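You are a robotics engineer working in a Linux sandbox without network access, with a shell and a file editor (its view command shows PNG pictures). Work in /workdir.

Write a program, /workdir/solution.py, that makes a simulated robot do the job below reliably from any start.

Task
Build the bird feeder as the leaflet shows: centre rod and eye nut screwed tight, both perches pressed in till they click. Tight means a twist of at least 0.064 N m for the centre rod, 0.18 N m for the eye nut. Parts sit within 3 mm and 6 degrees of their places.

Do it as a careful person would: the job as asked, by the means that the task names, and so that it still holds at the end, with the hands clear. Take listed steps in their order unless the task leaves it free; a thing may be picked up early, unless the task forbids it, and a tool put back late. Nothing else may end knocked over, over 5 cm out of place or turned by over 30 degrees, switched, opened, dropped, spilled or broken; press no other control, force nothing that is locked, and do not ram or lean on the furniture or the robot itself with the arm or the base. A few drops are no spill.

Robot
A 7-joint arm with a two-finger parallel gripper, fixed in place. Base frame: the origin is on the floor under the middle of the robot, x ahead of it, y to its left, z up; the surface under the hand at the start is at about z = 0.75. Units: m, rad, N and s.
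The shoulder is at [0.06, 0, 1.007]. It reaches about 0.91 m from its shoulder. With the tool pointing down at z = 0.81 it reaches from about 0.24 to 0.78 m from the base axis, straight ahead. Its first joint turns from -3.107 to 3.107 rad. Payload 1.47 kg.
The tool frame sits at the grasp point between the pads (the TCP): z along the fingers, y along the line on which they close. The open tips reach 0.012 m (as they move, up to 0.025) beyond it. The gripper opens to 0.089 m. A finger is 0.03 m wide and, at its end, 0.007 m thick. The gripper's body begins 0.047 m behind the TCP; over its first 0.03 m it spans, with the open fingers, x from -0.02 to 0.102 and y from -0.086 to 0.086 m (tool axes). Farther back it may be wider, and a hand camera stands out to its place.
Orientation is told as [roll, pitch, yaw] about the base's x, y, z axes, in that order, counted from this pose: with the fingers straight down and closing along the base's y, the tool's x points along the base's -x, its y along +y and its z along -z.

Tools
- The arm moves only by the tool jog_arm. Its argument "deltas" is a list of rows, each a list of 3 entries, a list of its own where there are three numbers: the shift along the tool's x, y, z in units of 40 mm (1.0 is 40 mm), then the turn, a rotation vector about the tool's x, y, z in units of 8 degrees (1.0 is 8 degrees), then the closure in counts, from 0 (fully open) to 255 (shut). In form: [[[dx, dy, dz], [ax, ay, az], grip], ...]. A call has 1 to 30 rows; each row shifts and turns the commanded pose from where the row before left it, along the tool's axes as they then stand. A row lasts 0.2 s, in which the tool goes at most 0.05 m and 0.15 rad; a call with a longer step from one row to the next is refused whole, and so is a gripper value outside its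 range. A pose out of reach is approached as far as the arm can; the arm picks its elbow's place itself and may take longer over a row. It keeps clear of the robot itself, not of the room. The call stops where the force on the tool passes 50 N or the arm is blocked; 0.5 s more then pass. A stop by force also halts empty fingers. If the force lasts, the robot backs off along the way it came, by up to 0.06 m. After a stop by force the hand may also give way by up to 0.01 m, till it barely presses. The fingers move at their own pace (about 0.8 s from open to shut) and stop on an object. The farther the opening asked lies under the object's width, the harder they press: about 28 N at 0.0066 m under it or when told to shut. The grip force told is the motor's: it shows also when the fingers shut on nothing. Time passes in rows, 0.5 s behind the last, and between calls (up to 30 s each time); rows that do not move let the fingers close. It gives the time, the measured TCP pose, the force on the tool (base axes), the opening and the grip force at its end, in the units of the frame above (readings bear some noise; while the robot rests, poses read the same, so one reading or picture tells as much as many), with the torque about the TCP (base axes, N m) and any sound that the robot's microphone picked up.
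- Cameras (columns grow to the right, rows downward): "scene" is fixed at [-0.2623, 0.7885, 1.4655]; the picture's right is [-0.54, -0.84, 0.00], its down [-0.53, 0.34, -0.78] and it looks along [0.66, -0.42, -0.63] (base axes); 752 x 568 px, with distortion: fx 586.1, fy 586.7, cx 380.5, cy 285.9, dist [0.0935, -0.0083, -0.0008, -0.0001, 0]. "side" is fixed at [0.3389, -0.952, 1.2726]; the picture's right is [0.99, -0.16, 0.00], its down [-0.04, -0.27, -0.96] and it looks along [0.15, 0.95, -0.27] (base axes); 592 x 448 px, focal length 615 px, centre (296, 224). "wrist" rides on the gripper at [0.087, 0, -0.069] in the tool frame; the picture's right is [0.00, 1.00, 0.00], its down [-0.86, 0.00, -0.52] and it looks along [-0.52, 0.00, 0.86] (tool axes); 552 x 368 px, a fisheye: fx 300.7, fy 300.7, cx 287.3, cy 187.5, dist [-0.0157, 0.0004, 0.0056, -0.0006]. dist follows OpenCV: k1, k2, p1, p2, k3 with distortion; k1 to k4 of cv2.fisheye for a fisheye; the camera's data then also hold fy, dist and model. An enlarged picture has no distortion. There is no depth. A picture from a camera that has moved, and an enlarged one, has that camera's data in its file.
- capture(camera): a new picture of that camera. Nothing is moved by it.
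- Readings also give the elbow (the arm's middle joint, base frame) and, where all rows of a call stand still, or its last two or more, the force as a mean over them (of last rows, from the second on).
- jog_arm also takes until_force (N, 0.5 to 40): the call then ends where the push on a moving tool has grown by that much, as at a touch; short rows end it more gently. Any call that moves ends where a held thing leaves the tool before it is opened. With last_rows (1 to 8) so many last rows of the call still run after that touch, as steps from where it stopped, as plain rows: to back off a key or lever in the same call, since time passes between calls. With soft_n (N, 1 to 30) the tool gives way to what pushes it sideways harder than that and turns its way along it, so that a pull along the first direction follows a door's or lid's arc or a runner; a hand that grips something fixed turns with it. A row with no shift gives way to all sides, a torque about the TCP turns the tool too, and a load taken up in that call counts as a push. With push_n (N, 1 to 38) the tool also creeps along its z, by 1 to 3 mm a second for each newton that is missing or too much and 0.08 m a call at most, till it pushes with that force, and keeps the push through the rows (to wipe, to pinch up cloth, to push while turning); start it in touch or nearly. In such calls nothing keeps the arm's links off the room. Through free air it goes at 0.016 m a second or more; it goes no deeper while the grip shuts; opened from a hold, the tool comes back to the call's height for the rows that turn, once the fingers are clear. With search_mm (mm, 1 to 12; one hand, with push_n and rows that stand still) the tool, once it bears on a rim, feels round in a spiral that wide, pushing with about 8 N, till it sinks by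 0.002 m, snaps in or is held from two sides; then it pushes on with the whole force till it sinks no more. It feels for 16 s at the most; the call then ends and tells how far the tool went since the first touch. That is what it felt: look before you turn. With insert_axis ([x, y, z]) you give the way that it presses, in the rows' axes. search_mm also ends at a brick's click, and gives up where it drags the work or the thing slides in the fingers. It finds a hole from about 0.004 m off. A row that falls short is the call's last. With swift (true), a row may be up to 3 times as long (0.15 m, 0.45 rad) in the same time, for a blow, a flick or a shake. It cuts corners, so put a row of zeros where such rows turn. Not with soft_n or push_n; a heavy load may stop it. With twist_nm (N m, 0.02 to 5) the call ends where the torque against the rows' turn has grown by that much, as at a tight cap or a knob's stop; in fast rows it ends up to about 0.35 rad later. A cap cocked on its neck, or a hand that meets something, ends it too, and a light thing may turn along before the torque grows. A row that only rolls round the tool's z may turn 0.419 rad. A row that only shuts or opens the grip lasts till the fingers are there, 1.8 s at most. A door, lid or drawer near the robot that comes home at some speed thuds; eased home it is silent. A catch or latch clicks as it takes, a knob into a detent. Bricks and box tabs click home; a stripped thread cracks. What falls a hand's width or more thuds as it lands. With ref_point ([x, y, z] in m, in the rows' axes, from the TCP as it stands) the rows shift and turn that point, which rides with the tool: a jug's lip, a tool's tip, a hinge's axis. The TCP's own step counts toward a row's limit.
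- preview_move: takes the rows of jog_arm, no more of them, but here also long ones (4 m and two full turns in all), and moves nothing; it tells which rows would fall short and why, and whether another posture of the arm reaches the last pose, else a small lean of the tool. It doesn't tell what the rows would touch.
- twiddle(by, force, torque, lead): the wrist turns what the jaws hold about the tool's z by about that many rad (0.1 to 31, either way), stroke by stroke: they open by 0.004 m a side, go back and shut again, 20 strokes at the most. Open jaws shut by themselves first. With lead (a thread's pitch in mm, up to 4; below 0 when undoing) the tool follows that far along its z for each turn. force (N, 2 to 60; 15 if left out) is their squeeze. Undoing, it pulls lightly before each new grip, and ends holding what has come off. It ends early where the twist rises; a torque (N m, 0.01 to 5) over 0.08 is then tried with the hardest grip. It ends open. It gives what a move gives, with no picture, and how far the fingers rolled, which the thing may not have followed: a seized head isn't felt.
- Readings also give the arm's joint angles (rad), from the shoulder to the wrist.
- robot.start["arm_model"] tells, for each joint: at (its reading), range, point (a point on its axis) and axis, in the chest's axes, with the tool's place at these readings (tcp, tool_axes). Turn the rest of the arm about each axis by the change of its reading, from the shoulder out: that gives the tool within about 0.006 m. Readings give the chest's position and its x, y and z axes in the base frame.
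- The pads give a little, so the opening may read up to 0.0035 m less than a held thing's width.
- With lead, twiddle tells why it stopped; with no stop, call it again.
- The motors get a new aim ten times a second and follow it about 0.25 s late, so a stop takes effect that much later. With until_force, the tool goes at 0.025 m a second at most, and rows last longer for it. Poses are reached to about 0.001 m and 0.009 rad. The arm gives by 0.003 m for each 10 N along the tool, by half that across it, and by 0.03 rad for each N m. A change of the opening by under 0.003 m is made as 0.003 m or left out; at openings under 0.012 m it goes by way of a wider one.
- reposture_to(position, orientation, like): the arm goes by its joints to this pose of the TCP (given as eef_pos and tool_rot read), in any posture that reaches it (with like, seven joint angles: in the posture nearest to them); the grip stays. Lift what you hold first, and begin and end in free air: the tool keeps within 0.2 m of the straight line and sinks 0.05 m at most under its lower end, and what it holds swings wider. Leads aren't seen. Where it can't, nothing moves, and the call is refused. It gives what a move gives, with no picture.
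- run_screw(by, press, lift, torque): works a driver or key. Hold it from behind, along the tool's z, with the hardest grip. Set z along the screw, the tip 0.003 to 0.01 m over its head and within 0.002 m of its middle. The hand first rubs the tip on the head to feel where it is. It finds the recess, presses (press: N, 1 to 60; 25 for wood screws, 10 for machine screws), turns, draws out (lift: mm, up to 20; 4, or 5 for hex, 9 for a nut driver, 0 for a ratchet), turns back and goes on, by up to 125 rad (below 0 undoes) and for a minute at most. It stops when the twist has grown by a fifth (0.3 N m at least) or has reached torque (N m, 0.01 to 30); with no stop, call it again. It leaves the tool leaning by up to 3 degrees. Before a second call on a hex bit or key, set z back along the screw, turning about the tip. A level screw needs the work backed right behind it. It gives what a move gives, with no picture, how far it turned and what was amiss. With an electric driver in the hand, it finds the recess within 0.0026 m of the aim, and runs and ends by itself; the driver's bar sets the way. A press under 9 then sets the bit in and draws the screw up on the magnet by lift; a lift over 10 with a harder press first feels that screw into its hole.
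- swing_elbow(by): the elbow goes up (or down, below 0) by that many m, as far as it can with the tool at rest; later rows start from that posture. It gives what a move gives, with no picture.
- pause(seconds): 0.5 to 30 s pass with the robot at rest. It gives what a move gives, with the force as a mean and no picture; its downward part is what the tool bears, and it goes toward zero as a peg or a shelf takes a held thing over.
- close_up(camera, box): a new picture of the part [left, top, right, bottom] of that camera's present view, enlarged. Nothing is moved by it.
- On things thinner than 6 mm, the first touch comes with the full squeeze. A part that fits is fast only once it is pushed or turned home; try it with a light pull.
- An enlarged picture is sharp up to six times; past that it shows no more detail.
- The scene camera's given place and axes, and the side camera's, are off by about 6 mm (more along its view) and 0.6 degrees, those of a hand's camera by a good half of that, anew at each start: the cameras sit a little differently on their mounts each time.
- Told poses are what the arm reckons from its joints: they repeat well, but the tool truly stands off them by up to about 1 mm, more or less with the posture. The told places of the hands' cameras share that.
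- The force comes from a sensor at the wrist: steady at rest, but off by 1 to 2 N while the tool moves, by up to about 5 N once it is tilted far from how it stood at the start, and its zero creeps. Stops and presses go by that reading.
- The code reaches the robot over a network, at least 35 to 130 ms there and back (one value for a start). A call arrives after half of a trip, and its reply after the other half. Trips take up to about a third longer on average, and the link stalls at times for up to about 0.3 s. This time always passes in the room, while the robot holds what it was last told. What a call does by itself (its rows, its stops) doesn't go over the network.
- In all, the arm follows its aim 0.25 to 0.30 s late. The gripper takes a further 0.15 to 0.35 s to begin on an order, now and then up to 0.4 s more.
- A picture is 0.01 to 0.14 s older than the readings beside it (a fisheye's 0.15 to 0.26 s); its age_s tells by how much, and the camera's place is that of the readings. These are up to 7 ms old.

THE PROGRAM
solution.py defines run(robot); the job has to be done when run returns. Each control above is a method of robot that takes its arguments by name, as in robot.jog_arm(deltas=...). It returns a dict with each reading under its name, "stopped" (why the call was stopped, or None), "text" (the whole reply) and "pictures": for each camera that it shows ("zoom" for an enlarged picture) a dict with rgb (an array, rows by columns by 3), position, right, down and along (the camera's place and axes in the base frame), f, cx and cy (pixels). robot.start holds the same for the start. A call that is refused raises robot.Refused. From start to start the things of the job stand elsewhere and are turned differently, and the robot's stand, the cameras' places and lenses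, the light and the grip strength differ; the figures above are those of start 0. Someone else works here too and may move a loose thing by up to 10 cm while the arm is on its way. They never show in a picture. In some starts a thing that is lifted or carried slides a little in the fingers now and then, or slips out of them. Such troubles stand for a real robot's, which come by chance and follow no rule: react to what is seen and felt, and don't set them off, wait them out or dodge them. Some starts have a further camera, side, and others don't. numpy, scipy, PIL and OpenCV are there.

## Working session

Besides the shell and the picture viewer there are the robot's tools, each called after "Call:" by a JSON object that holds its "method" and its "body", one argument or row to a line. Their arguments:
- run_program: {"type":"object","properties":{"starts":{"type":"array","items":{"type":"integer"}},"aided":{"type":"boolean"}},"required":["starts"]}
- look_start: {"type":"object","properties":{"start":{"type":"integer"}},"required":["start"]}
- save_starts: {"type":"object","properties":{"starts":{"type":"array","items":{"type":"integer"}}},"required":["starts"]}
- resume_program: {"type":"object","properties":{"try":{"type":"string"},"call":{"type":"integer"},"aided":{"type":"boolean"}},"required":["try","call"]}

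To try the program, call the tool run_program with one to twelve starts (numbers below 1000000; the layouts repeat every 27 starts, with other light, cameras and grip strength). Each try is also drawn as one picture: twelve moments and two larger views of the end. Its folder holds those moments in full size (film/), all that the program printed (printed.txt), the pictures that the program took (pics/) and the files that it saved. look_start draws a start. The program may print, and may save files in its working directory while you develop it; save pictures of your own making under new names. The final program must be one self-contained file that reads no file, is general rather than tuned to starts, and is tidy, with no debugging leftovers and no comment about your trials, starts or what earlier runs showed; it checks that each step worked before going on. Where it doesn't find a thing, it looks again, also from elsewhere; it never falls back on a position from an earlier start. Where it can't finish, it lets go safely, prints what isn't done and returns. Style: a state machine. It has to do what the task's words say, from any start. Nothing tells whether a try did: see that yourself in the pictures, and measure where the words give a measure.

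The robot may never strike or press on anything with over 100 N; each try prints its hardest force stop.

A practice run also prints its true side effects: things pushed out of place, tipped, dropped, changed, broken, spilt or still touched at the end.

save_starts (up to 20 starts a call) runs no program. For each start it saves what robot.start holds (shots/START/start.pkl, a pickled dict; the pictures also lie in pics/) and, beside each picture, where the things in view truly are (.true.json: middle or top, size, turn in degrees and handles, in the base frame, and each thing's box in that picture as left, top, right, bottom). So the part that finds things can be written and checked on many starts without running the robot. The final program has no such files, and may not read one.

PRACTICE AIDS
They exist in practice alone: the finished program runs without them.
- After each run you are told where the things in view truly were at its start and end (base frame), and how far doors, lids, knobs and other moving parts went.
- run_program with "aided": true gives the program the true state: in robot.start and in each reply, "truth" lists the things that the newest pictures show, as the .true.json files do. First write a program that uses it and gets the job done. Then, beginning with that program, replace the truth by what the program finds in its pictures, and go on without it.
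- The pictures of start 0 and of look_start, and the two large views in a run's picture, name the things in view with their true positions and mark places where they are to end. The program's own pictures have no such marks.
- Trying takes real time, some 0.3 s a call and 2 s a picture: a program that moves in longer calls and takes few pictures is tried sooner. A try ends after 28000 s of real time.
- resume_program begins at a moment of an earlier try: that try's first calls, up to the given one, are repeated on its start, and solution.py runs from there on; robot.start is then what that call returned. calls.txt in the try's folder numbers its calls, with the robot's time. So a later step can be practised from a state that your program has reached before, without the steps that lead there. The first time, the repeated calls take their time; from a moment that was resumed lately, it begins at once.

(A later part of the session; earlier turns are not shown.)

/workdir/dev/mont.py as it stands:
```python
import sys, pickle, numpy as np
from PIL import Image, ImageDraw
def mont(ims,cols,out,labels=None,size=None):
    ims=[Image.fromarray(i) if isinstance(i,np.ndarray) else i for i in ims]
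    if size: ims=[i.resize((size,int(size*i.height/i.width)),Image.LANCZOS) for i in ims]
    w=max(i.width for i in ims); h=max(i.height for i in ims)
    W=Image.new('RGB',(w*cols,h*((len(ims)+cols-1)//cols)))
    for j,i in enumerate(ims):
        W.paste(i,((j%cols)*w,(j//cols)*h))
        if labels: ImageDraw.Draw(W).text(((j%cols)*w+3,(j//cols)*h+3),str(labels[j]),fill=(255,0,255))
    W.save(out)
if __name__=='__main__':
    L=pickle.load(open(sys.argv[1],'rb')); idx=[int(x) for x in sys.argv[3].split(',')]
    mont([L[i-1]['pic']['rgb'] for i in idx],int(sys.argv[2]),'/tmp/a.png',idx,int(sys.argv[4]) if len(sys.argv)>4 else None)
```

```bash
cd /workdir/dev; cat src/d_arm.py; cat harness.py; cat mk.py
```

```text
# ----------------------------------------------------------------------------------------------
# The arm
# ----------------------------------------------------------------------------------------------
class Setback(Exception):
    """A step did not go as planned."""


class Kinematics:
    """The arm's joint model, for telling which poses it reaches and how the wrist has to turn."""

    def __init__(self, start):
        model = start["arm_model"]
        chest = shift(np.array(start["chest position"]) * 1000)
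        chest[:3, :3] = np.array(start["chest axes"]).T
        self.zero = np.array(model["at"])
        self.low, self.high = np.array(model["range"]).T
        self.points = apply(chest, np.array(model["point"]) * 1000)
        self.axes = np.array([unit(chest[:3, :3] @ axis) for axis in model["axis"]])
        self.tool = chest @ frame(np.array(model["tcp"]) * 1000, *model["tool_axes"][1:])

    def forward(self, joints):
        """The tool's pose, and how it moves with each joint."""
        pose = np.eye(4)
        points, axes = np.empty((2, 7, 3))
        for k in range(7):
            points[k], axes[k] = apply(pose, self.points[k]), pose[:3, :3] @ self.axes[k]
            step = turn(self.axes[k] * (joints[k] - self.zero[k]))
            step[:3, 3] = self.points[k] - step[:3, :3] @ self.points[k]
            pose = pose @ step
        pose = pose @ self.tool
        return pose, np.vstack([np.cross(axes, pose[:3, 3] - points).T / 300, axes.T])

    def solve(self, pose, seed=None):
        """Joint angles with the elbow up that reach the pose with room to spare, or None."""
        if seed is None:
            bearing = heading(pose[:3, 3] - 250 * pose[:3, 2] - self.points[0])
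            seed = np.array([bearing, 0.4, 0, 1.5, 0, 1.1, 0])
            seed[6] = rotation_vector(inverse(self.forward(seed)[0]) @ pose)[2]
        joints = np.array(seed, float)
        moving = [0, 1, 3, 4, 5, 6]
        for _ in range(30):
            now, slopes = self.forward(joints)
            error = np.concatenate([(pose - now)[:3, 3] / 300, cv2.Rodrigues(pose[:3, :3] @ now[:3, :3].T)[0][:, 0]])
            if np.linalg.norm(error) < 1e-3:
                joints[6] = (joints[6] + np.pi) % (2 * np.pi) - np.pi
                roomy = (joints > self.low + 0.1).all() and (joints < self.high - 0.1).all()
                return joints if roomy and joints[3] > 0.6 and abs(joints[4]) < 2.0 else None
            slopes = slopes[:, moving]
            step = np.linalg.solve(slopes.T @ slopes + 1e-3 * np.eye(6), slopes.T @ error)
            joints[moving] += step * min(1.0, 0.5 / np.abs(step).max())
        return None


class Arm:
    """Moves the tool to poses and keeps the newest readings."""

    ROW_SHIFT, ROW_TURN, ROWS = 40.0, rad(8), 30

    def __init__(self, robot):
        self.robot = robot
        self.reply = robot.start
        self.kinematics = Kinematics(robot.start)
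        self.aim = self.pose
        self.closure = 0
        self.still = True
        self.sounds = ""

    @property
    def pose(self):
        pose = shift(np.array(self.reply["eef_pos"]) * 1000)
        pose[:3, :3] = Rotation.from_euler("xyz", self.reply["tool_rot"]).as_matrix()
        return pose @ DOWN

    @property
    def gap(self):
        return self.reply["finger_gap"] * 1000

    @property
    def force(self):
        return np.array(self.reply.get("mean force", self.reply["wrist_force"]))

    @property
    def twist(self):
        return np.array(self.reply["moment"]) @ self.pose[:3, 2]

    @property
    def joints(self):
        return np.array(self.reply["joint angles"])

    def call(self, control, **arguments):
        try:
            self.reply = getattr(self.robot, control)(**arguments)
        except self.robot.Refused as refusal:
            raise Setback(f"{control} was refused: {refusal}") from refusal
        self.sounds += " ".join(line for line in self.reply["text"].splitlines() if "sound" in line or "heard" in line)
        return self.reply["stopped"]

    def follow(self, waypoints, step=35.0, swing=0.13, **options):
        """Goes straight from waypoint to waypoint. Returns why it stopped early, or None."""
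        path = steps([self.aim, *waypoints], step, swing)
        for first in range(0, len(path) - 1, self.ROWS):
            piece = path[first:first + self.ROWS + 1]
            moves = [difference(a, b) for a, b in itertools.pairwise(piece)]
            rows = [[(move[:3] / self.ROW_SHIFT).tolist(), (move[3:] / self.ROW_TURN).tolist(), self.closure]
                    for move in moves]
            stopped = self.call("jog_arm", deltas=rows, **options)
            self.aim = piece[-1]
            self.still = apart(piece[-2], piece[-1])[0] + 100 * apart(piece[-2], piece[-1])[1] < 0.1
            if stopped:
                self.aim = self.nearest_on(piece)
                return stopped
        return None

    def nearest_on(self, path):
        """Where on a path that was cut short the commanded pose has stayed."""
        pose = self.pose
        poses = [between(a, b, share) for a, b in itertools.pairwise(path) for share in np.linspace(0, 1, 21)]
        nearest = min(poses, key=lambda other: np.dot(apart(pose, other), (1, 100)))
        return nearest if np.dot(apart(pose, nearest), (1, 100)) < 4 else pose

    def move(self, *waypoints, step=35.0, **options):
        """Goes through free air."""
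        stopped = self.follow(waypoints, step, **options)
        if stopped:
            raise Setback(f"the arm was stopped: {stopped}")
        distance, angle = apart(self.pose, self.aim)
        if distance > 1.5 or angle > 0.014:
            self.aim = self.pose
            if self.follow(waypoints[-1:], step, **options) or apart(self.pose, waypoints[-1])[0] > 4:
                self.aim = self.pose
                raise Setback("the arm does not reach its aim")

    def rest(self, rows=2, **options):
        return self.follow([self.aim] * rows, **options)

    def calm(self):
        """Lets the arm come to rest, for a picture or a reading."""
        if not self.still:
            self.rest(2)

    def trim(self):
        """Takes the measured pose as the commanded one; only in free air."""
        self.calm()
        self.aim = self.pose

    def feel_for_hole(self, reach):
        """Presses down and feels round in a spiral till what is held sinks in."""
        self.call("jog_arm", deltas=[[[0, 0, 0], [0, 0, 0], self.closure]] * 3, push_n=10, search_mm=reach,
                  insert_axis=(-self.pose[2, :3]).tolist())
        self.aim = self.pose

    def closure_for(self, gap):
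        """Sets the opening that the next rows ask for."""
        self.closure = int(np.clip(round(255 * (1 - gap / WIDE_OPEN)), 0, 255))

    def set_gap(self, gap):
        self.closure_for(gap)
        self.rest(1)

    def reposture(self, pose, joints):
        stopped = self.call("reposture_to", position=(pose[:3, 3] / 1000).tolist(), like=joints.tolist(),
                            orientation=Rotation.from_matrix((pose @ DOWN)[:3, :3]).as_euler("xyz").tolist())
        self.aim = self.pose if stopped else pose
        if stopped:
            raise Setback(f"the arm was stopped: {stopped}")

    def route(self, start, goal):
        """A straight way on which the tool turns as the joints allow."""
        first, last = self.kinematics.solve(start), self.kinematics.solve(goal)
        if last is None:
            raise Setback("a pose is out of reach")
        first = self.joints if first is None else first
        count = int(max(apart(start, goal)[0] / 35, np.abs(last - first)[4:].max() / 0.12)) + 1
        way = []
        for share in np.arange(1, count) / count:
            pose = self.kinematics.forward(first + share * (last - first))[0]
            pose[:3, 3] = start[:3, 3] + share * (goal - start)[:3, 3]
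            way.append(pose)
        return way + [goal]


# ---------------- development harness ----------------
import base64, io, pickle, zlib, os, traceback
np.set_printoptions(suppress=True, linewidth=200, precision=2)
DEV = {"calls": 0, "n": 0, "robot": None, "log": None, "b": None}
def deg6(d): return (np.array(d) * [1, 1, 1, 57.3, 57.3, 57.3]).round(2)
def trace(*a):
    f = lambda x: f"{x:.2f}" if isinstance(x, (float, np.floating)) else x
    if DEV["log"] is None: DEV["log"] = open("trace.txt", "w")
    print("   ", *map(f, a), file=DEV["log"], flush=True)
def show(views, shape, pose, others=()):
    for v in views:
        im = v.rgb.copy()
        for u in Probes(shape, pose, v, others, 2).pixels: cv2.circle(im, tuple(int(round(a * 8)) for a in u), 7, (0, 255, 255), -1, cv2.LINE_AA, 3)
        DEV["n"] += 1; cv2.imwrite(f"show_{DEV['calls']:04d}_{DEV['n']:03d}.jpg", im[..., ::-1])
def true_in_hand(b, placed=False):
    if "truth" not in DEV: return ""
    pose = b.bench.pose(b.part) if placed else b.arm.pose @ b.pilot.held
    c = apply(pose, b.part.shape.centre)
    word = {"first gable wall": "gable", "second gable wall": "gable", "first trough board": "trough", "second trough board": "trough"}.get(b.part.name, b.part.name.split()[-1])
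    ts = [t for t in DEV["truth"] if word in t["name"]]
    if not ts: return "no truth"
    t = min(ts, key=lambda t: np.linalg.norm(np.array(t["centre"]) * 1000 - c))
    axes = b.bench.board if placed else b.arm.pose
    return f"TRUE {((np.array(t['centre']) * 1000 - c) @ axes[:3, :3]).round(1)} tilt {t.get('tilt')}/{np.degrees(angle_between(pose[:3, 2], Z)):.0f}"
class Proxy:
    def __init__(s, robot): s._r = robot; s.start = robot.start; s.Refused = robot.Refused
    def __getattr__(s, name):
        def call(**k):
            DEV["calls"] += 1
            r = getattr(s._r, name)(**k)
            if "truth" in r and "pictures" in r and r["pictures"]: DEV["truth"] = r["truth"]
            with open("replies.txt", "a") as f: print(DEV["calls"], name, {a: b for a, b in k.items() if a != "deltas"}, len(k.get("deltas", [])), r["text"][:1500].replace("\n", " | "), file=f)
            return r
        return call
def _named():
    g = globals(); d = {}
    for n, v in list(g.items()):
        if isinstance(v, (Kind, Shape)): d[n] = v
        if isinstance(v, Kind): d[n + ".shape"] = v.shape
    d["robot"] = DEV["robot"]; return d
class P(pickle.Pickler):
    def persistent_id(s, o):
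        if isinstance(o, type) and o.__name__ in globals() and globals()[o.__name__] is o: return "class:" + o.__name__
        return s.ids.get(id(o))
class U(pickle.Unpickler):
    def persistent_load(s, k): return globals()[k[6:]] if k.startswith("class:") else _named()[k]
View.__getstate__ = lambda s: {k: v for k, v in s.__dict__.items() if k not in ("smooth", "tones")}
def _set(s, d):
    s.__dict__.update(d); s.smooth = cv2.GaussianBlur(s.rgb.astype(np.float32), (0, 0), 0.8); s.tones = np.log(s.smooth + 25)
View.__setstate__ = _set
def dump(o):
    f = io.BytesIO(); p = P(f); p.ids = {id(v): k for k, v in _named().items()}; p.dump(o); return zlib.compress(f.getvalue(), 1)
def load(data): return U(io.BytesIO(zlib.decompress(data))).load()
def on_state(b, state):
    name = state.__name__; part = b.part.name if b.part else ""
    trace(f"[{DEV['calls']}] t={b.arm.reply['clock']:.0f} {name} {part}")
    open(f"ck_{DEV['calls']:04d}_{name}.bin", "wb").write(dump((b, name, DEV["calls"])))
    if STOP and eval(STOP): raise SystemExit
def run(robot):
    DEV["robot"] = Proxy(robot)
    if RESUME:
        b, name, DEV["calls"] = load(base64.b64decode(RESUME)); state = getattr(b, START or name)
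        for part, fresh in zip(b.bench.parts, kit()): part.place, part.entry, part.release = fresh.place, fresh.entry, fresh.release
        if "patch" in globals(): patch(b)
    else:
        b = Builder(DEV["robot"]); state = b.find_board
    try:
        if hasattr(b, "work"): b.work(state)
        else:
            while state: on_state(b, state); state = state()
    except SystemExit: pass
    except Exception: trace(traceback.format_exc()[-1200:]); print("CRASH")
    trace("end", b.arm.reply["clock"])
#!/usr/bin/env python
"""mk.py [--resume run:call[:state]] [--stop expr] [--start state] [extra.py ...] -> dev solution.py"""
import argparse,glob,base64,py_compile
ap=argparse.ArgumentParser(); ap.add_argument('--resume'); ap.add_argument('--stop',default=''); ap.add_argument('--start',default=''); ap.add_argument('extra',nargs='*'); a=ap.parse_args()
s=''.join(open(f).read() for f in sorted(glob.glob('/workdir/dev/src/*.py')))+open('/workdir/dev/harness.py').read()+''.join(open(f).read() for f in a.extra)
r=''
if a.resume:
    run,call,*st=a.resume.split(':'); f=sorted(glob.glob(f'/workdir/runs/{run}*/ck_{int(call):04d}_{st[0] if st else "*"}.bin')); print(f); r=base64.b64encode(open(f[0],'rb').read()).decode()
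open('/workdir/solution.py','w').write(s+f'\nSTOP={a.stop!r}\nSTART={a.start!r}\nRESUME={r!r}\n'); py_compile.compile('/workdir/solution.py',doraise=True)
```

```bash
cd /workdir/dev; cat src/c_vision.py src/e_find.py
```

```text
# ----------------------------------------------------------------------------------------------
# Fitting shapes to pictures
# ----------------------------------------------------------------------------------------------
class View:
    """A picture without distortion, the pose of its camera, and the things that block its sight."""

    def __init__(self, picture, correction=np.eye(4), blockers=()):
        self.rgb, self.focal, self.centre = picture["rgb"], picture["f"], np.array([picture["cx"], picture["cy"]])
        if "dist" in picture:
            self.straighten(picture)
        self.told = frame(np.array(picture["position"]) * 1000, picture["down"], picture["along"])
        self.pose = self.told @ correction
        self.blockers = list(blockers)
        self.size = np.array(self.rgb.shape[1::-1])
        self.smooth = cv2.GaussianBlur(self.rgb.astype(np.float32), (0, 0), 0.8)
        self.tones = np.log(self.smooth + 25)

    def straighten(self, picture):
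        fisheye = picture.get("model") == "fisheye"
        size = np.array(self.rgb.shape[1::-1])
        lens = np.array([[self.focal, 0, self.centre[0]], [0, picture["fy"], self.centre[1]], [0, 0, 1]])
        if fisheye:
            self.centre, rest = self.focal * np.tan(np.array([self.centre, size - self.centre]) / self.focal)
            size = (self.centre + rest).astype(int)
        flat = np.array([[self.focal, 0, self.centre[0]], [0, self.focal, self.centre[1]], [0, 0, 1]])
        maps = (cv2.fisheye if fisheye else cv2).initUndistortRectifyMap(
            lens, np.array(picture["dist"], float), np.eye(3), flat, size.tolist(), cv2.CV_32FC1)
        self.rgb = cv2.remap(self.rgb, *maps, cv2.INTER_LINEAR, borderMode=cv2.BORDER_REPLICATE)

    @property
    def eye(self):
        return self.pose[:3, 3]

    def project(self, points):
        local = apply(inverse(self.pose), points)
        return local[..., :2] / np.maximum(local[..., 2:], 1.0) * self.focal + self.centre

    def shows(self, pixels, margin=0):
        return ((pixels >= margin) & (pixels <= self.size - 1 - margin)).all(-1)

    def colours(self, points):
        """The colours that the picture has at these points; nan where it does not show them."""
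        pixels = self.project(points)
        columns, rows = np.moveaxis(np.clip(pixels.round(), 0, self.size - 1).astype(int), -1, 0)
        return np.where(self.shows(pixels)[..., None], self.smooth[rows, columns], np.nan)

    def rays(self, pixels):
        flat = (np.asarray(pixels, float) - self.centre) / self.focal
        return np.concatenate([flat, np.ones_like(flat[..., :1])], -1) @ self.pose[:3, :3].T

    def on_level(self, pixels, height):
        """Where the rays through these pixels meet a level plane."""
        rays = self.rays(pixels)
        return self.eye + rays * ((height - self.eye[2]) / np.minimum(rays[..., 2:], -1e-3))

    def hidden(self, points, others=(), skin=1.0):
        hidden = np.zeros(len(points), bool)
        for shape, pose in [*self.blockers, *others]:
            back = inverse(pose)
            hidden |= shape.hides(apply(back, self.eye), apply(back, points), skin)
        return hidden

    def silhouette(self, shape, pose):
        mask = np.zeros(self.rgb.shape[:2], np.uint8)
        place = inverse(self.pose) @ pose
        for solid in shape.solids:
            corners = apply(place, solid.corners)
            corners = corners[corners[:, 2] > 8]
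            if len(corners) > 2:
                pixels = np.clip(corners[:, :2] / corners[:, 2:] * self.focal + self.centre, -8000, 8000)
                cv2.fillConvexPoly(mask, cv2.convexHull((4 * pixels).round().astype(np.int32)), 1, shift=2)
        return mask

    def tint(self, colour):
        """How much each pixel has of a colour, from 0 to 1."""
        red, green, blue = np.moveaxis(np.log(self.smooth + 6), -1, 0)
        warm, yellow = red - green, green - blue
        margins = {"wood": [warm + yellow - 0.55, 2 * (warm - 0.14), 0.6 * warm + 0.45 - yellow],
                   "gold": [yellow - 0.6 * warm - 0.45, warm + 0.12],
                   "green": [yellow - warm - 0.55, -warm - 0.2],
                   "blue": [2 * (0.04 - yellow), -2 * warm],
                   "grey": [3 * (0.1 - np.abs(warm)), 3 * (0.12 - np.abs(yellow))]}[colour]
        return np.clip(0.5 + np.min(margins, axis=0) / 0.2, 0, 1)

    def reduced(self, scale):
        """The same view with fewer pixels."""
        rgb = cv2.resize(self.rgb, None, fx=scale, fy=scale, interpolation=cv2.INTER_AREA)
        cx, cy = (self.centre + 0.5) * scale - 0.5
        return View({"rgb": rgb, "f": self.focal * scale, "cx": cx, "cy": cy, "position": self.eye / 1000,
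                     "down": self.pose[:3, 1], "along": self.pose[:3, 2]}, blockers=self.blockers)


Sighting = collections.namedtuple("Sighting", "pose share length")


def nudged(pose, six, pivot):
    """A pose after a small motion that is told in the axes of a pivot, which rides with it."""
    return pose @ pivot @ motion(six) @ inverse(pivot)


class Probes:
    """Short scans across the visible outlines of a shape, and the edges that they meet."""

    SPACING = 7.0
    FAINT = 0.018

    def __init__(self, shape, pose, view, others, span, pivot=np.eye(4)):
        self.span = span
        eye = apply(inverse(pose), view.eye)
        lines = shape.outline(eye)
        ends = view.project(apply(pose, lines))
        counts = np.clip(np.linalg.norm(ends[:, 1] - ends[:, 0], axis=1) / self.SPACING, 1, 150).astype(int)
        index = np.repeat(np.arange(len(lines)), counts)
        share = np.concatenate([(np.arange(count) + 0.5) / count for count in counts])[:, None]
        points = lines[index, 0] * (1 - share) + lines[index, 1] * share
        pixels = view.project(apply(pose, points))
        keep = view.shows(pixels, 3)
        if keep.any():
            keep[keep] = ~shape.hides(eye, points[keep], -0.25) & ~view.hidden(apply(pose, points[keep]), others, 0.3)
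        self.points, self.pixels, index = points[keep], pixels[keep], index[keep]
        along = ends[index, 1] - ends[index, 0]
        length = np.linalg.norm(along, axis=1, keepdims=True) + 1e-9
        self.worth = np.minimum(length[:, 0] / self.SPACING, 1.0)
        along /= length
        self.across = along[:, ::-1] * (1, -1)
        self.slopes = np.zeros((len(index), 6))
        for k, step in enumerate(np.diag([0.01] * 3 + [1e-4] * 3)):
            moved = view.project(apply(nudged(pose, step, pivot), self.points))
            self.slopes[:, k] = ((moved - self.pixels) * self.across).sum(1) / step[k]
        self.strength = self.scan(view, along) if len(index) else np.zeros((0, 2 * span + 1))

    def scan(self, view, along):
        steps = np.arange(-self.span - 1, self.span + 2)[None, :, None]
        profile = 0
        for side in (-2.5, 0, 2.5):
            where = ((self.pixels + side * along)[:, None] + steps * self.across[:, None]).astype(np.float32)
            profile += cv2.remap(view.tones, where, None, cv2.INTER_LINEAR, borderMode=cv2.BORDER_REPLICATE) / 3
        change = (profile[:, 2:] - profile[:, :-2]) / 2
        grey = change.mean(2, keepdims=True)
        return np.sqrt(grey[..., 0] ** 2 + 4 * ((change - grey) ** 2).mean(2))

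    def peaks(self):
        """For each scan, how much of an edge each pixel is, from 0 to 1."""
        strength = np.pad(self.strength, ((0, 0), (1, 1)), mode="edge")
        top = (self.strength > strength[:, :-2]) & (self.strength >= strength[:, 2:])
        return top * self.strength ** 2 / (self.strength ** 2 + self.FAINT ** 2) * self.worth[:, None]

    def nearest(self, width):
        """The offset of the edge that each scan meets near its middle, and its weight."""
        peaks = self.peaks()
        steps = np.arange(-self.span, self.span + 1)
        best = np.clip((peaks * self.strength ** 0.5 * np.exp(-0.5 * (steps / width) ** 2)).argmax(1),
                       1, 2 * self.span - 1)
        rows = np.arange(len(best))
        low, mid, high = (self.strength[rows, best + k] for k in (-1, 0, 1))
        fine = np.clip(0.5 * (low - high) / np.minimum(low - 2 * mid + high, -1e-9), -0.5, 0.5)
        return steps[best] + fine, peaks[rows, best]


def search_edges(probes, spread, tries=2500):
    """The motion within the spread that puts the most scans on an edge."""
    span = probes[0].span
    peaks = np.concatenate([probe.peaks() for probe in probes])
    slopes = np.concatenate([probe.slopes for probe in probes])
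    thin = len(peaks) // 500 + 1
    peaks, slopes = np.pad(peaks[::thin], ((0, 0), (1, 1))), slopes[::thin]
    rows = np.arange(len(peaks))
    chance = np.random.default_rng(0)
    moves, scale, blur = np.zeros((1, 6)), 0.5, max(span / 9, 1.2)
    while True:
        blurred = gaussian_filter1d(peaks, blur, axis=1, mode="constant") * blur * 2.5
        blurred = np.tanh(1.3 * blurred)
        blurred[:, [0, -1]] = 0
        fresh = moves[chance.integers(len(moves), size=tries)] + chance.normal(size=(tries, 6)) * spread * scale
        moves = np.concatenate([moves, np.clip(fresh, -1.3 * spread, 1.3 * spread)])
        columns = np.clip(np.rint(moves @ slopes.T).astype(int) + span + 1, 0, 2 * span + 2)
        score = blurred[rows, columns].mean(1) - 0.008 * ((moves / (spread + 1e-9)) ** 2).sum(1)
        moves = moves[np.argsort(-score)[:20]]
        scale, blur, tries = scale * 0.4, max(blur * 0.6, 1.2), 800
        if scale < 0.02:
            return moves[0]


def fit(shape, pose, views, spread, others=(), pivot=np.eye(4), search=True):
    """Moves a shape, by about the spread (mm and degrees, about the pivot), till its outlines lie on edges.

    Returns the pose, the share of the visible outline that found an edge, and the length of that outline.
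    """
    spread = np.concatenate([spread[:3], rad(spread[3:])])
    start = pose
    if not views:
        return Sighting(pose, 0.0, 0.0)
    if search:
        probes = [Probes(shape, pose, view, others, 2, pivot) for view in views]
        sway = np.concatenate([np.linalg.norm(probe.slopes * spread, axis=1) for probe in probes])
        if len(sway) < 10:
            return Sighting(pose, 0.0, 0.0)
        span = int(np.clip(np.percentile(sway, 90) * 1.1, 5, 110))
        probes = [Probes(shape, pose, view, others, span, pivot) for view in views]
        pose = nudged(pose, search_edges(probes, spread), pivot)
    stiffness = 1 / (spread + 1e-6) ** 2
    for width in (3.0, 2.0, 1.5, 1.2, 1.2):
        probes = [Probes(shape, pose, view, others, 6, pivot) for view in views]
        if sum(len(probe.points) for probe in probes) < 10:
            return Sighting(pose, 0.0, 0.0)
        offsets, weights = np.concatenate([probe.nearest(width) for probe in probes], axis=1)
        slopes = np.concatenate([probe.slopes for probe in probes])
        step = settle(slopes, offsets, weights, 0.6 * width, stiffness, difference(start @ pivot, pose @ pivot))
        pose = nudged(pose, step, pivot)
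    found = weights * np.exp(-0.5 * ((offsets - slopes @ step) / 1.5) ** 2)
    length = sum(probe.worth.sum() for probe in probes)
    return Sighting(pose, found.sum() / length, length)


def settle(slopes, offsets, weights, width, stiffness, strayed):
    """The step that best explains the offsets, heedless of outliers and drawn back to where it began."""
    step = np.zeros(len(stiffness))
    for _ in range(4):
        trust = weights / (1 + ((offsets - slopes @ step) / width) ** 2) ** 2
        step = np.linalg.solve(slopes.T * trust @ slopes + np.diag(stiffness),
                               slopes.T * trust @ offsets - stiffness * strayed)
    return step


# ----------------------------------------------------------------------------------------------
# Finding things
# ----------------------------------------------------------------------------------------------
def find_floor(views, height):
    """The pose of the board, from the wooden rectangle of the feeder floor, or None."""
    cell = 4.0
    xs, ys = np.meshgrid(np.arange(-100, 1000, cell), np.arange(-900, 900, cell))
    grid = np.stack([xs, ys, np.full_like(xs, height + FLOOR_TOP)], -1)
    offsets = np.stack(np.meshgrid(*[np.arange(-48, 49) * cell] * 2), -1)
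    best = Sighting(None, 0.7, 0)
    for view in views:
        wood = cv2.remap(view.tint("wood"), view.project(grid).astype(np.float32), None, cv2.INTER_LINEAR)
        peaks = []
        for yaw in rad(np.arange(0, 180, 5)):
            outside = (np.abs(offsets @ turn(Z * yaw)[:2, :2]) - (120, 95)).max(-1)
            stencil = (outside < 0) - 0.7 * ((outside > 5) & (outside < 35))
            match = cv2.filter2D(wood, -1, stencil.astype(np.float32))
            row, column = np.unravel_index(match.argmax(), match.shape)
            peaks.append((match.max(), yaw, xs[row, column], ys[row, column]))
        _, yaw, x, y = max(peaks)
        seen = fit(FLOOR, shift(x, y, height) @ turn(Z * yaw), [view], (12, 12, 5, 0.3, 0.3, 4))
        if seen.share > best.share and view.shows(view.project(apply(seen.pose, FLOOR.corners))).mean() > 0.6:
            best = seen
    return best.pose


def find_leaflet(views, board, others):
    """The pose of the leaflet in the board's frame, from its white border, or None."""
    left, right, _, top_left = np.array(LEAFLET.lines)[:, 0]
    along, up, shares = unit(right - left), unit(top_left - left), np.linspace(0.03, 0.97, 12)[:, None]
    border = np.concatenate([left + shares * (right - left), left + shares * (top_left - left),
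                             right + shares * (top_left - left)])
    inward = np.repeat([up, along, -along], len(shares), axis=0)
    x, y, yaw = np.mgrid[-280:281:10, 150:421:6, -30:31:3].reshape(3, -1, 1)
    cos, sin = np.cos(rad(yaw)), np.sin(rad(yaw))

    def whiteness(view, points):
        points = np.stack([x + cos * points[:, 0] - sin * points[:, 1], y + sin * points[:, 0] + cos * points[:, 1],
                           0 * x + points[:, 2] + TABLE_TOP], -1)
        return np.log(view.colours(apply(board, points)).min(-1) + 20)

    contrast = sum(np.nan_to_num(np.clip(whiteness(view, border + 7 * inward) - whiteness(view, border - 7 * inward),
                                         -0.7, 0.7)).mean(1) for view in views)
    best = contrast.argmax()
    guess = board @ shift(x[best, 0], y[best, 0], TABLE_TOP) @ turn(Z * rad(yaw[best, 0]))
    seen = fit(LEAFLET, guess, views, (12, 12, 2, 1, 0.3, 3), others)
    return inverse(board) @ seen.pose if contrast[best] > 0.12 * len(views) and seen.share > 0.3 else None


class Hunt:
    """Looks in pictures for a sort of part, among the pixels of its colour that nothing known accounts for."""

    def __init__(self, kind, views, bench, *skipped):
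        self.kind, self.views, self.bench = kind, views, bench
        self.others = bench.things(*skipped)
        alike = [part.shape for part in bench.parts if part.kind.colour == kind.colour] + [LEAFLET]
        alike += {"wood": [FLOOR], "grey": [FITTINGS]}.get(kind.colour, [])
        self.maps = []
        for view in views:
            view = view.reduced(min(1.0, 700 / view.focal))
            tint = cv2.morphologyEx(view.tint(kind.colour), cv2.MORPH_CLOSE, np.ones((3, 3), np.uint8))
            view.tones = np.dstack([0.15 * cv2.GaussianBlur(tint, (0, 0), 1.0)] * 3)
            evidence = 2 * tint - 1
            for shape, pose in [*self.others, *view.blockers]:
                if shape in alike or shape not in (BOARD, FLOOR, FITTINGS):
                    covered = cv2.dilate(view.silhouette(shape, pose), np.ones((5, 5), np.uint8)) > 0
                    evidence[covered & ((evidence < 0) | (shape in alike))] = 0
            self.maps.append((view, evidence))

    def leads(self):
        """Places on the bench where a patch of the colour is seen, each with the map that shows it best."""
        size = np.sort(np.ptp(self.kind.shape.bounds, axis=0))
        found = []
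        for index, (view, evidence) in enumerate(self.maps):
            patches = cv2.morphologyEx((evidence > 0.2).astype(np.uint8), cv2.MORPH_CLOSE, np.ones((3, 3), np.uint8))
            _, _, stats, centres = cv2.connectedComponentsWithStats(patches)
            for area, centre in zip(stats[1:, cv2.CC_STAT_AREA], centres[1:]):
                point = view.on_level(centre, self.bench.level + size[0] / 2)
                way = point - view.eye
                area = area * (np.linalg.norm(way) / view.focal) ** 2 * (unit(way) @ view.pose[:3, 2]) ** 3
                if area > 0.2 * size[0] * size[2] and self.bench.holds(point):
                    found.append((min(area / (size[0] * size[2]), 1) * -way[2] / (way @ way), point, index))
        leads = []
        for _, point, index in sorted(found, key=lambda lead: -lead[0]):
            if sum(np.linalg.norm(point - other) < 20 + size[2] / 4 for other, _ in leads) < 2:
                leads.append((point, index))
        return leads[:8]

    def stencil(self, view, pose):
        """The silhouette, weighed against a band round it."""
        inside = view.silhouette(self.kind.shape, pose)
        width = int(5 * view.focal / np.linalg.norm(pose[:3, 3] - view.eye)) + 1
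        band = cv2.dilate(inside, np.ones((2 * width + 1,) * 2, np.uint8)) - inside
        return inside, band

    def match(self, pose):
        """How well a pose accounts for the colour: 1 at best."""
        gain, weight = 0.0, 1e-6
        for view, evidence in self.maps:
            inside, band = self.stencil(view, pose)
            gain += (evidence * inside).sum() - (np.maximum(evidence, 0) * band).sum()
            weight += (0.2 * inside + 0.8 * (evidence != 0) * inside).sum()
        return gain / weight

    def guesses(self, point, index):
        """Resting poses at a lead, each slid to where it covers most of the colour."""
        view, evidence = self.maps[index]
        shape = self.kind.shape
        reach = int((15 + 0.25 * np.ptp(shape.bounds, axis=0).max()) * view.focal / np.linalg.norm(point - view.eye))
        padded = np.pad(evidence, reach)
        for rest in self.kind.rests:
            guesses = []
            for turned in self.kind.headings(rest, 24):
                centre = apply(turned, shape.centre)
                pose = shift(point[0] - centre[0], point[1] - centre[1], self.bench.ground(point)) @ turned
                inside, band = self.stencil(view, pose)
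                left, top, width, height = cv2.boundingRect(inside + band)
                if width:
                    window = padded[top:top + height + 2 * reach, left:left + width + 2 * reach]
                    inside, band = (mask[top:top + height, left:left + width].astype(np.float32) for mask in (inside, band))
                    gain = (cv2.matchTemplate(window, inside, cv2.TM_CCORR)
                            - cv2.matchTemplate(np.maximum(window, 0), band, cv2.TM_CCORR))
                    _, best, _, offset = cv2.minMaxLoc(gain)
                    centre = apply(pose, shape.centre)
                    moved = view.on_level(view.project(centre) + offset - reach, centre[2])
                    guesses.append((best, shift(moved - centre) @ pose))
            chosen = []
            for _, pose in sorted(guesses, key=lambda guess: -guess[0]):
                if len(chosen) < 2 and all(apart(pose, other)[1] > 0.9 for other in chosen):
                    chosen.append(pose)
            yield from chosen

    def fitted(self, pose, views, spread):
        shape = self.kind.shape
        centre = apply(pose, shape.centre)
        views = [view for view in views if view.shows(view.project(centre))]
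        return fit(shape, pose, views, spread, self.others, inverse(pose) @ shift(centre))

    def best(self, near=None, extra=()):
        """The likeliest pose of such a part, near a point if one is given, or None."""
        leads = [lead for lead in self.leads() if near is None or np.linalg.norm(lead[0] - near) < 130]
        guesses = sorted((pose for lead in leads for pose in self.guesses(*lead)), key=lambda pose: -self.match(pose))
        guesses = [*extra, *guesses[:6]]
        patches = [view for view, _ in self.maps]
        for keep, spread in ((4, (5, 5, 8, 12, 12, 10)), (3, (3, 3, 5, 12, 12, 6))):
            moved = [self.fitted(pose, patches, spread).pose for pose in guesses]
            guesses = [max(pair, key=self.match) for pair in zip(guesses, moved)]
            guesses = sorted(guesses, key=lambda pose: -self.match(pose))[:keep]
        sightings = [self.fitted(pose, self.views, (1.5, 1.5, 2, 3, 3, 3)) for pose in [*guesses, *extra]]
        merits = [self.match(seen.pose) * seen.share for seen in sightings]
        if max(merits, default=0) < 0.1:
            return None
        seen = sightings[np.argmax(merits)]
        rivals = [self.fitted(seen.pose @ flip, self.views, (1, 1, 1, 2, 2, 2)) for flip in self.kind.flips]
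        seen = max([seen, *rivals], key=lambda rival: (rival.share - 0.45) * rival.length)
        self.dbg = (float(round(max(merits), 2)), float(round(seen.share, 2)), len(leads))
        return seen.pose
```

```bash
cd /workdir/dev; cat src/f_world.py src/g_eyes.py src/h_plan.py; cat core.py sh.py
```

```text
# ----------------------------------------------------------------------------------------------
# The bench, and ways across it
# ----------------------------------------------------------------------------------------------
class Bench:
    """What is known of the things before the robot."""

    HEIGHT = 762.0

    def __init__(self):
        self.board = None
        self.leaflet = None
        self.parts = kit()

    def pose(self, part):
        return self.board @ part.pose

    def note(self, part, pose):
        part.pose = inverse(self.board) @ pose

    def things(self, *skipped):
        """Shapes with their poses in the base frame."""
        if self.board is None:
            return []
        things = [(shape, self.board) for shape in (BOARD, FLOOR, FITTINGS) if shape not in skipped]
        things += [(part.shape, self.pose(part)) for part in self.parts
                   if part.pose is not None and part not in skipped]
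        return things + ([] if self.leaflet is None else [(LEAFLET, self.board @ self.leaflet)])

    @property
    def level(self):
        return self.HEIGHT if self.board is None else self.board[2, 3]

    def holds(self, point):
        """Whether a point lies on the board or so near it that a part may be there."""
        x, y, _ = apply(inverse(self.board), point)
        return abs(x) < 560 and -260 < y < 340

    def ground(self, point):
        """The height of the surface under a point."""
        x, y, _ = apply(inverse(self.board), point)
        top = FLOOR_TOP if abs(x) < 120 and abs(y) < 95 else 0 if abs(x) < 410 and abs(y + 5) < 165 else TABLE_TOP
        return self.level + top

    def room(self, shape, pose, things, limit):
        """How far a shape stays from the table and the things, counted up to the limit."""
        limit = min(limit, apply(pose, shape.corners)[:, 2].min() - self.level - TABLE_TOP)
        back = inverse(pose)
        for other, place in things:
            if limit <= 0:
                break
            limit = shape.room(other, back @ place, limit)
        return limit


class Pilot:
    """Takes the hand, and what it holds, across the bench."""

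    CRUISE = 175.0

    def __init__(self, arm, bench):
        self.arm, self.bench = arm, bench
        self.load, self.held = None, None

    def bodies(self):
        """The shapes that ride with the tool, with their poses in its frame."""
        bodies = [(hand_shape(round(self.arm.gap)), np.eye(4))]
        return bodies + ([] if self.load is None else [(self.load.shape, self.held)])

    def room(self, tool, limit=15.0):
        things = self.bench.things(self.load)
        for shape, pose in self.bodies():
            limit = self.bench.room(shape, tool @ pose, things, limit)
        return limit

    def is_free(self, way):
        """Whether a way keeps its distance from all things, but for straight above its ends."""
        poses = steps(way, 12.0, 0.12)
        gone = np.cumsum([0] + [np.linalg.norm((b - a)[:2, 3]) + 100 * apart(a, b)[1]
                                for a, b in itertools.pairwise(poses)])
        first, last = (min(self.room(pose), 4) - 1.5 for pose in (poses[0], poses[-1]))
        needs = np.minimum(12.0, np.minimum(first + 0.2 * gone, last + 0.2 * (gone[-1] - gone)))
        return all(self.room(pose, need + 0.1) >= need for pose, need in zip(poses, needs) if need > 0)

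    def overhead(self, pose, clearance):
        """A pose above this one with all that the arm carries so high over the board, if the arm reaches it."""
        lowest = min(apply(pose @ place, shape.corners)[:, 2].min() for shape, place in self.bodies())
        lift = self.bench.level + clearance - lowest
        while lift > 0 and self.arm.kinematics.solve(raised(pose, lift)) is None:
            lift -= 15
        return raised(pose, max(lift, 0))

    def ways(self, start, goal):
        distance, angle = apart(start, goal)
        if np.linalg.norm((goal - start)[:2, 3]) < 50 and angle < 0.5:
            yield [goal]
        across = self.arm.route(start, goal)
        for clearance in (self.CRUISE, self.CRUISE + 60):
            yield [self.overhead(pose, clearance) for pose in [start, *across]] + [goal]
        middle = shift(np.append(400 * unit((start + goal)[:2, 3]), self.bench.level + 300))
        for turned in (start, goal):
            middle[:3, :3] = turned[:3, :3]
            if self.arm.kinematics.solve(middle) is not None:
                across = self.arm.route(start, middle) + self.arm.route(middle, goal)
                yield [self.overhead(pose, self.CRUISE) for pose in [start, *across]] + [goal]

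    def travel(self, goal):
        start = self.arm.aim
        for way in self.ways(start, goal):
            if self.is_free([start, *way]):
                return self.arm.move(*way)
        raise Setback("there is no free way")


# ----------------------------------------------------------------------------------------------
# The cameras
# ----------------------------------------------------------------------------------------------
class Eyes:
    """Takes pictures with the hand camera, whose true place on its mount it works out, and with the fixed ones."""

    def __init__(self, robot, arm, bench, pilot):
        self.robot, self.arm, self.bench, self.pilot = robot, arm, bench, pilot
        self.lens = robot.start["pictures"]["wrist"]
        self.mount = inverse(arm.pose) @ View(self.lens).pose
        self.correction = np.eye(4)
        self.fixed = [name for name in robot.start["pictures"] if name != "wrist"]

    def hand_view(self, picture):
        fingers = Shape()
        fingers.solids = hand_shape(round(self.arm.gap)).solids[:12]
        return View(picture, self.correction, [(fingers, self.arm.pose)])

    def wide(self):
        self.arm.calm()
        return self.hand_view(self.robot.capture(camera="wrist")["pictures"]["wrist"])

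    def close(self, points, margin=8):
        """An enlarged picture from the hand camera of the part of its view that holds these points."""
        self.arm.calm()
        local = apply(inverse(self.arm.pose @ self.mount), points)
        sideways = np.linalg.norm(local[:, :2], axis=1, keepdims=True) + 1e-9
        pixels = local[:, :2] / sideways * np.arctan2(sideways, local[:, 2:]) * self.lens["f"]
        pixels += (self.lens["cx"], self.lens["cy"])
        size = np.array(self.lens["rgb"].shape[1::-1])
        low, high = np.clip([pixels.min(0) - margin, pixels.max(0) + margin], 0, size)
        half = np.maximum((high - low) / 2, 46)
        middle = np.clip((low + high) / 2, half, size - half)
        box = np.concatenate([middle - half, middle + half]).round().astype(int).tolist()
        return self.hand_view(self.robot.close_up(camera="wrist", box=box)["pictures"]["zoom"])

    def from_the_room(self):
        """New pictures from the fixed cameras, set right by the floor where it is known."""
        views = [View(self.robot.capture(camera=name)["pictures"][name]) for name in self.fixed]
        for view in views if self.bench.board is not None else ():
            others = [(hand_shape(round(self.arm.gap)), self.arm.pose), *self.bench.things(FLOOR)]
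            seen, score, _ = fit(FLOOR, self.bench.board, [view], (14, 14, 8, 0.5, 0.5, 0.7), others)
            if score > 0.6:
                view.pose = self.bench.board @ inverse(seen) @ view.pose
        return views

    def standpoint(self, target, distance, azimuth, slant):
        """The tool's pose with the camera looking at a target, towards an azimuth and so far off the vertical."""
        along = np.array([np.cos(azimuth) * np.sin(slant), np.sin(azimuth) * np.sin(slant), -np.cos(slant)])
        down = np.array([np.cos(azimuth) * np.cos(slant), np.sin(azimuth) * np.cos(slant), np.sin(slant)])
        return frame(target - distance * along, down, along) @ inverse(self.mount)

    def go_to_see(self, target, distance, azimuth, slant):
        """Brings the camera before a target, as near to the wanted direction as the arm can. Says whether it could."""
        choices = itertools.product((0, 15, -15, 30, -30, 50, -50, 75, -75, 110, -110, 180), (0, -15, 15, 30), (0, 60))
        for veer, dip, back in sorted(choices, key=lambda c: abs(c[0]) + 1.5 * abs(c[1]) + 0.5 * c[2]):
            tool = self.standpoint(target, distance + back, azimuth + rad(veer), slant + rad(dip))
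            if self.arm.kinematics.solve(tool) is not None and self.pilot.room(tool, 25) >= 25:
                self.pilot.travel(tool)
                return True
        return False

    def calibrate(self, views, board):
        """Fits the board's pose and the camera's place on its mount to pictures of the floor from all round."""
        spread = np.array([30, 30, 30, 0.002, 0.002, 0.1, 5, 5, 8, 0.015, 0.015, 0.015])
        start = board
        sights = [fit(FLOOR, board, [view], (12, 12, 10, 1, 1, 1.5)) for view in views]
        sights = [(view, inverse(view.pose) @ seen) for view, (seen, score, _) in zip(views, sights) if score > 0.6]
        if len(sights) < 3:
            raise Setback("the floor is not seen well enough")
        marks = FLOOR.corners[FLOOR.corners[:, 2] > 1]

        def misses(guess):
            errors = []
            for view, seen in sights:
                expected = apply(inverse(view.told @ motion(guess[6:])) @ start @ motion(guess[:6]), marks)
                found = apply(seen, marks)
                errors.append(300 * (expected[:, :2] / expected[:, 2:] - found[:, :2] / found[:, 2:]).ravel() / 0.3)
            return np.concatenate([*errors, guess / spread])

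        best = least_squares(misses, np.zeros(12), x_scale=spread, loss="soft_l1").x
        self.correction = motion(best[6:])
        for view in views:
            view.pose = view.told @ self.correction
        return start @ motion(best[:6]), np.abs(misses(best)[:-12]).mean() * 0.3


# ----------------------------------------------------------------------------------------------
# Choosing grips
# ----------------------------------------------------------------------------------------------
Stance = collections.namedtuple("Stance", "cost pose opening")
Plan = collections.namedtuple("Plan", "cost grip take put final")


class Planner:
    """Chooses how to take a part and how to set it down, within reach and clear of all things."""

    STEEPEST = rad(68)

    def __init__(self, arm, bench):
        self.arm, self.bench = arm, bench

    def stance(self, part, grip, pose, margins, rise, bound=np.inf):
        """The best of the equal poses of a part for this grip, with the opening for it, or None.

        The open fingers keep one of the margins from the part, and the hand can rise so far straight up.
        """
        things = self.bench.things(part)
        choices = []
        for twin in part.kind.twins:
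            tool = pose @ twin @ grip.pose
            lean = angle_between(tool[:3, 2], -Z)
            if lean < self.STEEPEST:
                choices.append(((lean / rad(35)) ** 2 + 1.5 * max(-tool[2, 0], 0), pose @ twin, tool))
        best = None
        for cost, turned, tool in sorted(choices, key=lambda choice: choice[0]):
            if cost >= bound - 0.02:
                break
            for margin in margins:
                opening = min(round(grip.width + 2 * margin), int(WIDE_OPEN))
                room = 8.0
                for gap, height in [(round(grip.width), 0)] + [(opening, k) for k in np.arange(0, rise + 1, 12)]:
                    room = self.bench.room(hand_shape(gap), raised(tool, height), things, room)
                    if room < 0.4:
                        break
                total = cost + 1.5 / room - 1.5 / 8 + 4 / margin - 4 / margins[0] if room >= 0.4 else np.inf
                if total < bound:
                    total += self.strain(tool, rise)
                if total < bound:
                    best, bound = Stance(total, turned, opening), total
                if room > 4:
                    break
        return best

    def strain(self, tool, rise):
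        """The cost of a pose for the arm: without bounds where it is out of reach."""
        low = self.arm.kinematics.solve(tool)
        high = None if low is None else self.arm.kinematics.solve(raised(tool, rise), low)
        if high is None or abs(high[6] - low[6]) > 1:
            return np.inf
        return 2 * max(0.95 - high[3], 0) + max(abs(low[6]) - 2.5, 0) + 0.3 * max(abs(low[4]) - 0.8, 0)

    def take(self, part, grip, pose, bound=np.inf):
        return self.stance(part, grip, pose, (8, 5, 3), 48, bound)

    def put(self, part, grip, pose, rise, bound=np.inf):
        return self.stance(part, grip, pose, (2,), rise, bound)

    def direct(self, part, pose):
        """The best plan that takes a part from this pose to its place in one grip, or None."""
        best = None
        goal = self.bench.board @ raised(part.place, part.release)
        for grip in sorted(part.kind.grips, key=lambda grip: grip.cost):
            if part.kind in (ROD, NUT) and grip.pose[2, 2] > -0.999:
                continue
            bound = (np.inf if best is None else best.cost) - grip.cost
            take = self.take(part, grip, pose, bound)
            put = take and self.put(part, grip, goal, part.entry + 20, bound - take.cost)
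            if put:
                best = Plan(grip.cost + take.cost + put.cost, grip, take, put, True)
        return best

    def spots(self, part):
        """Free places on the board, well apart and within easy reach, the best first."""
        things = self.bench.things(part, BOARD)
        rated = []
        for x, y in itertools.product(range(-360, 361, 20), range(-125, 116, 20)):
            point = apply(self.bench.board, (x, y, 0))
            probes = point + np.outer((5, 60, 120), Z)
            room = min(shape.distance(apply(inverse(pose), probes), 90.0) for shape, pose in things)
            if room > 30:
                rated.append((room - abs(np.linalg.norm(point[:2]) - 470) / 5, point))
        spots = []
        for _, point in sorted(rated, key=lambda item: -item[0]):
            if len(spots) < 3 and all(np.linalg.norm(point - other) > 100 for other in spots):
                spots.append(point)
        return spots

    def indirect(self, part, pose, moves, spots):
        """A plan that sets a part down at a free spot, from where so many more moves bring it to its place."""
        kind = part.kind
        takes = [(grip, take) for grip in kind.grips if (take := self.take(part, grip, pose))]
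        for rest, spot in itertools.product(kind.rests[:1] if moves == 1 else kind.rests, spots):
            plans = []
            for turned in kind.headings(rest, 12):
                goal = shift(spot - apply(turned, kind.shape.centre) * (1, 1, 0)) @ turned
                choices = [Plan(grip.cost + take.cost + put.cost, grip, take, put, False)
                           for grip, take in takes if (put := self.put(part, grip, goal, 36))]
                plans += sorted(choices, key=lambda plan: plan.cost)[:1]
            for plan in sorted(plans, key=lambda plan: plan.cost):
                if self.search(part, plan.put.pose, moves, spots):
                    return plan
        return None

    def search(self, part, pose, moves, spots):
        return self.direct(part, pose) if moves == 1 else self.indirect(part, pose, moves - 1, spots[:])

    def plan(self, part):
        """The first move of the shortest series that brings a part to its place."""
        pose = self.bench.pose(part)
        plan = self.direct(part, pose)
        for moves in (1, 2):
            plan = plan or self.indirect(part, pose, moves, self.spots(part))
        if plan is None:
            raise Setback("no grip was found")
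        return plan
import glob,os
_d=os.path.dirname(os.path.abspath(__file__))
for _f in sorted(glob.glob(_d+'/src/*.py')):
    exec(compile(open(_f).read(),_f,'exec'))
exec(open(_d+'/harness.py').read())
def trace(*a): print('   ',*a)
def show(*a): pass
def ck(run,call,st='*'): return load(open(sorted(glob.glob(f'/workdir/runs/{run}*/ck_{call:04d}_{st}.bin'))[0],'rb').read())[0]
import pickle,json,time,sys
from mont import mont
np.set_printoptions(suppress=True,linewidth=160,precision=2)
def draw(view,items,others=(),k=1,im=None,col=(0,255,255)):
    im=cv2.resize(view.rgb,None,fx=k,fy=k,interpolation=cv2.INTER_CUBIC) if im is None else im
    for sh,T in items:
        pr=Probes(sh,T,view,others,2)
        for u in pr.pixels: cv2.circle(im,tuple(int(round(((a+0.5)*k-0.5)*8)) for a in u),7,col,-1,cv2.LINE_AA,3)
    return im
def truth(i):
    T={}
    for f in glob.glob(f'/workdir/shots/{i%27}/pics/*.true.json'):
        for x in json.load(open(f))['things']: T[(x['name'],tuple(x['centre']))]=x
    return list(T.values())
def trueboard(i):
    t=truth(i); rod=[x for x in t if 'rod' in x['name']][0]; pe=[x for x in t if 'perch' in x['name']][0]
    B=turn(Z*rad(pe['yaw'])); B[:3,3]=np.array(rod['centre'])*1000-B[:3,:3]@[-175,-105,0]; B[2,3]=762; return B
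def startof(i): return pickle.load(open(f'/workdir/shots/{i}/start.pkl','rb'))
def deg6(d): return (np.array(d)*[1,1,1,57.3,57.3,57.3]).round(2)
def pfit(fn,p,obs,psig=2.0,its=4,tsig=(3,3,3,.025,.025,.025)):
    """obs: list of (views, pose)"""
    from scipy.optimize import least_squares
    p=np.array(p,float); Ts=[o[1] for o in obs]; n=len(p)
    for it in range(its):
        data=[]; sh=fn(p); shs=[fn(p+0.01*e) for e in np.eye(n)]
        for k,(o,T) in enumerate(zip(obs,Ts)):
          for v in o[0]:
            pr=Probes(sh,T,v,(),14); of,w=pr.nearest([6,4,2,2,2,2,2,2][it]); eye=apply(inverse(T),v.eye); lines=sh.outline(eye)
            d=lines[:,1]-lines[:,0]; t=np.clip(((pr.points[:,None]-lines[:,0])*d).sum(2)/((d*d).sum(1)+1e-12),0,1)
            idx=np.linalg.norm(lines[:,0]+t[...,None]*d-pr.points[:,None],axis=2).argmin(1); t=t[np.arange(len(idx)),idx][:,None]
            pts=lambda L_:L_[idx,0]*(1-t)+L_[idx,1]*t
            Jp=np.array([((v.project(apply(T,pts(s.outline(eye))))-pr.pixels)*pr.across).sum(1)/0.01 for s in shs]).T
            data.append((k,of,w,pr.slopes,Jp))
        def res(x):
            return np.concatenate([np.sqrt(w)*(o-J@x[n+6*k:n+6+6*k]-Jp@x[:n]) for (k,o,w,J,Jp) in data]+[x[:n]/psig,x[n:]/np.tile(tsig,len(obs))])
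        x=least_squares(res,np.zeros(n+6*len(obs)),loss='cauchy',f_scale=[2,1.5,.7,.7,.7,.7,.7,.7][it]).x
        p=p+x[:n]; Ts=[T@motion(x[n+6*k:n+6+6*k]) for k,T in enumerate(Ts)]
    print(fn.__name__,p.round(2),np.median(abs(res(x))).round(2))
    return p,Ts
"""sh.py run first last [size] [cols] -> /tmp/a.png montage of show_ pictures"""
import sys,glob
from PIL import Image
from mont import mont
fs=[f for r in sys.argv[1].split(',') for f in sorted(glob.glob(f'/workdir/runs/{r}*/show_*.jpg')) if int(sys.argv[2])<=int(f.split('show_')[1][:4])<=int(sys.argv[3])]
size=int(sys.argv[4]) if len(sys.argv)>4 else 400
mont([Image.open(f) for f in fs],int(sys.argv[5]) if len(sys.argv)>5 else 4,'/tmp/a.png',[f.split('show_')[1][:4] for f in fs],size); print(len(fs))
```

```bash
cd /workdir/dev; ./mk.py
```

```text
(no output)
```

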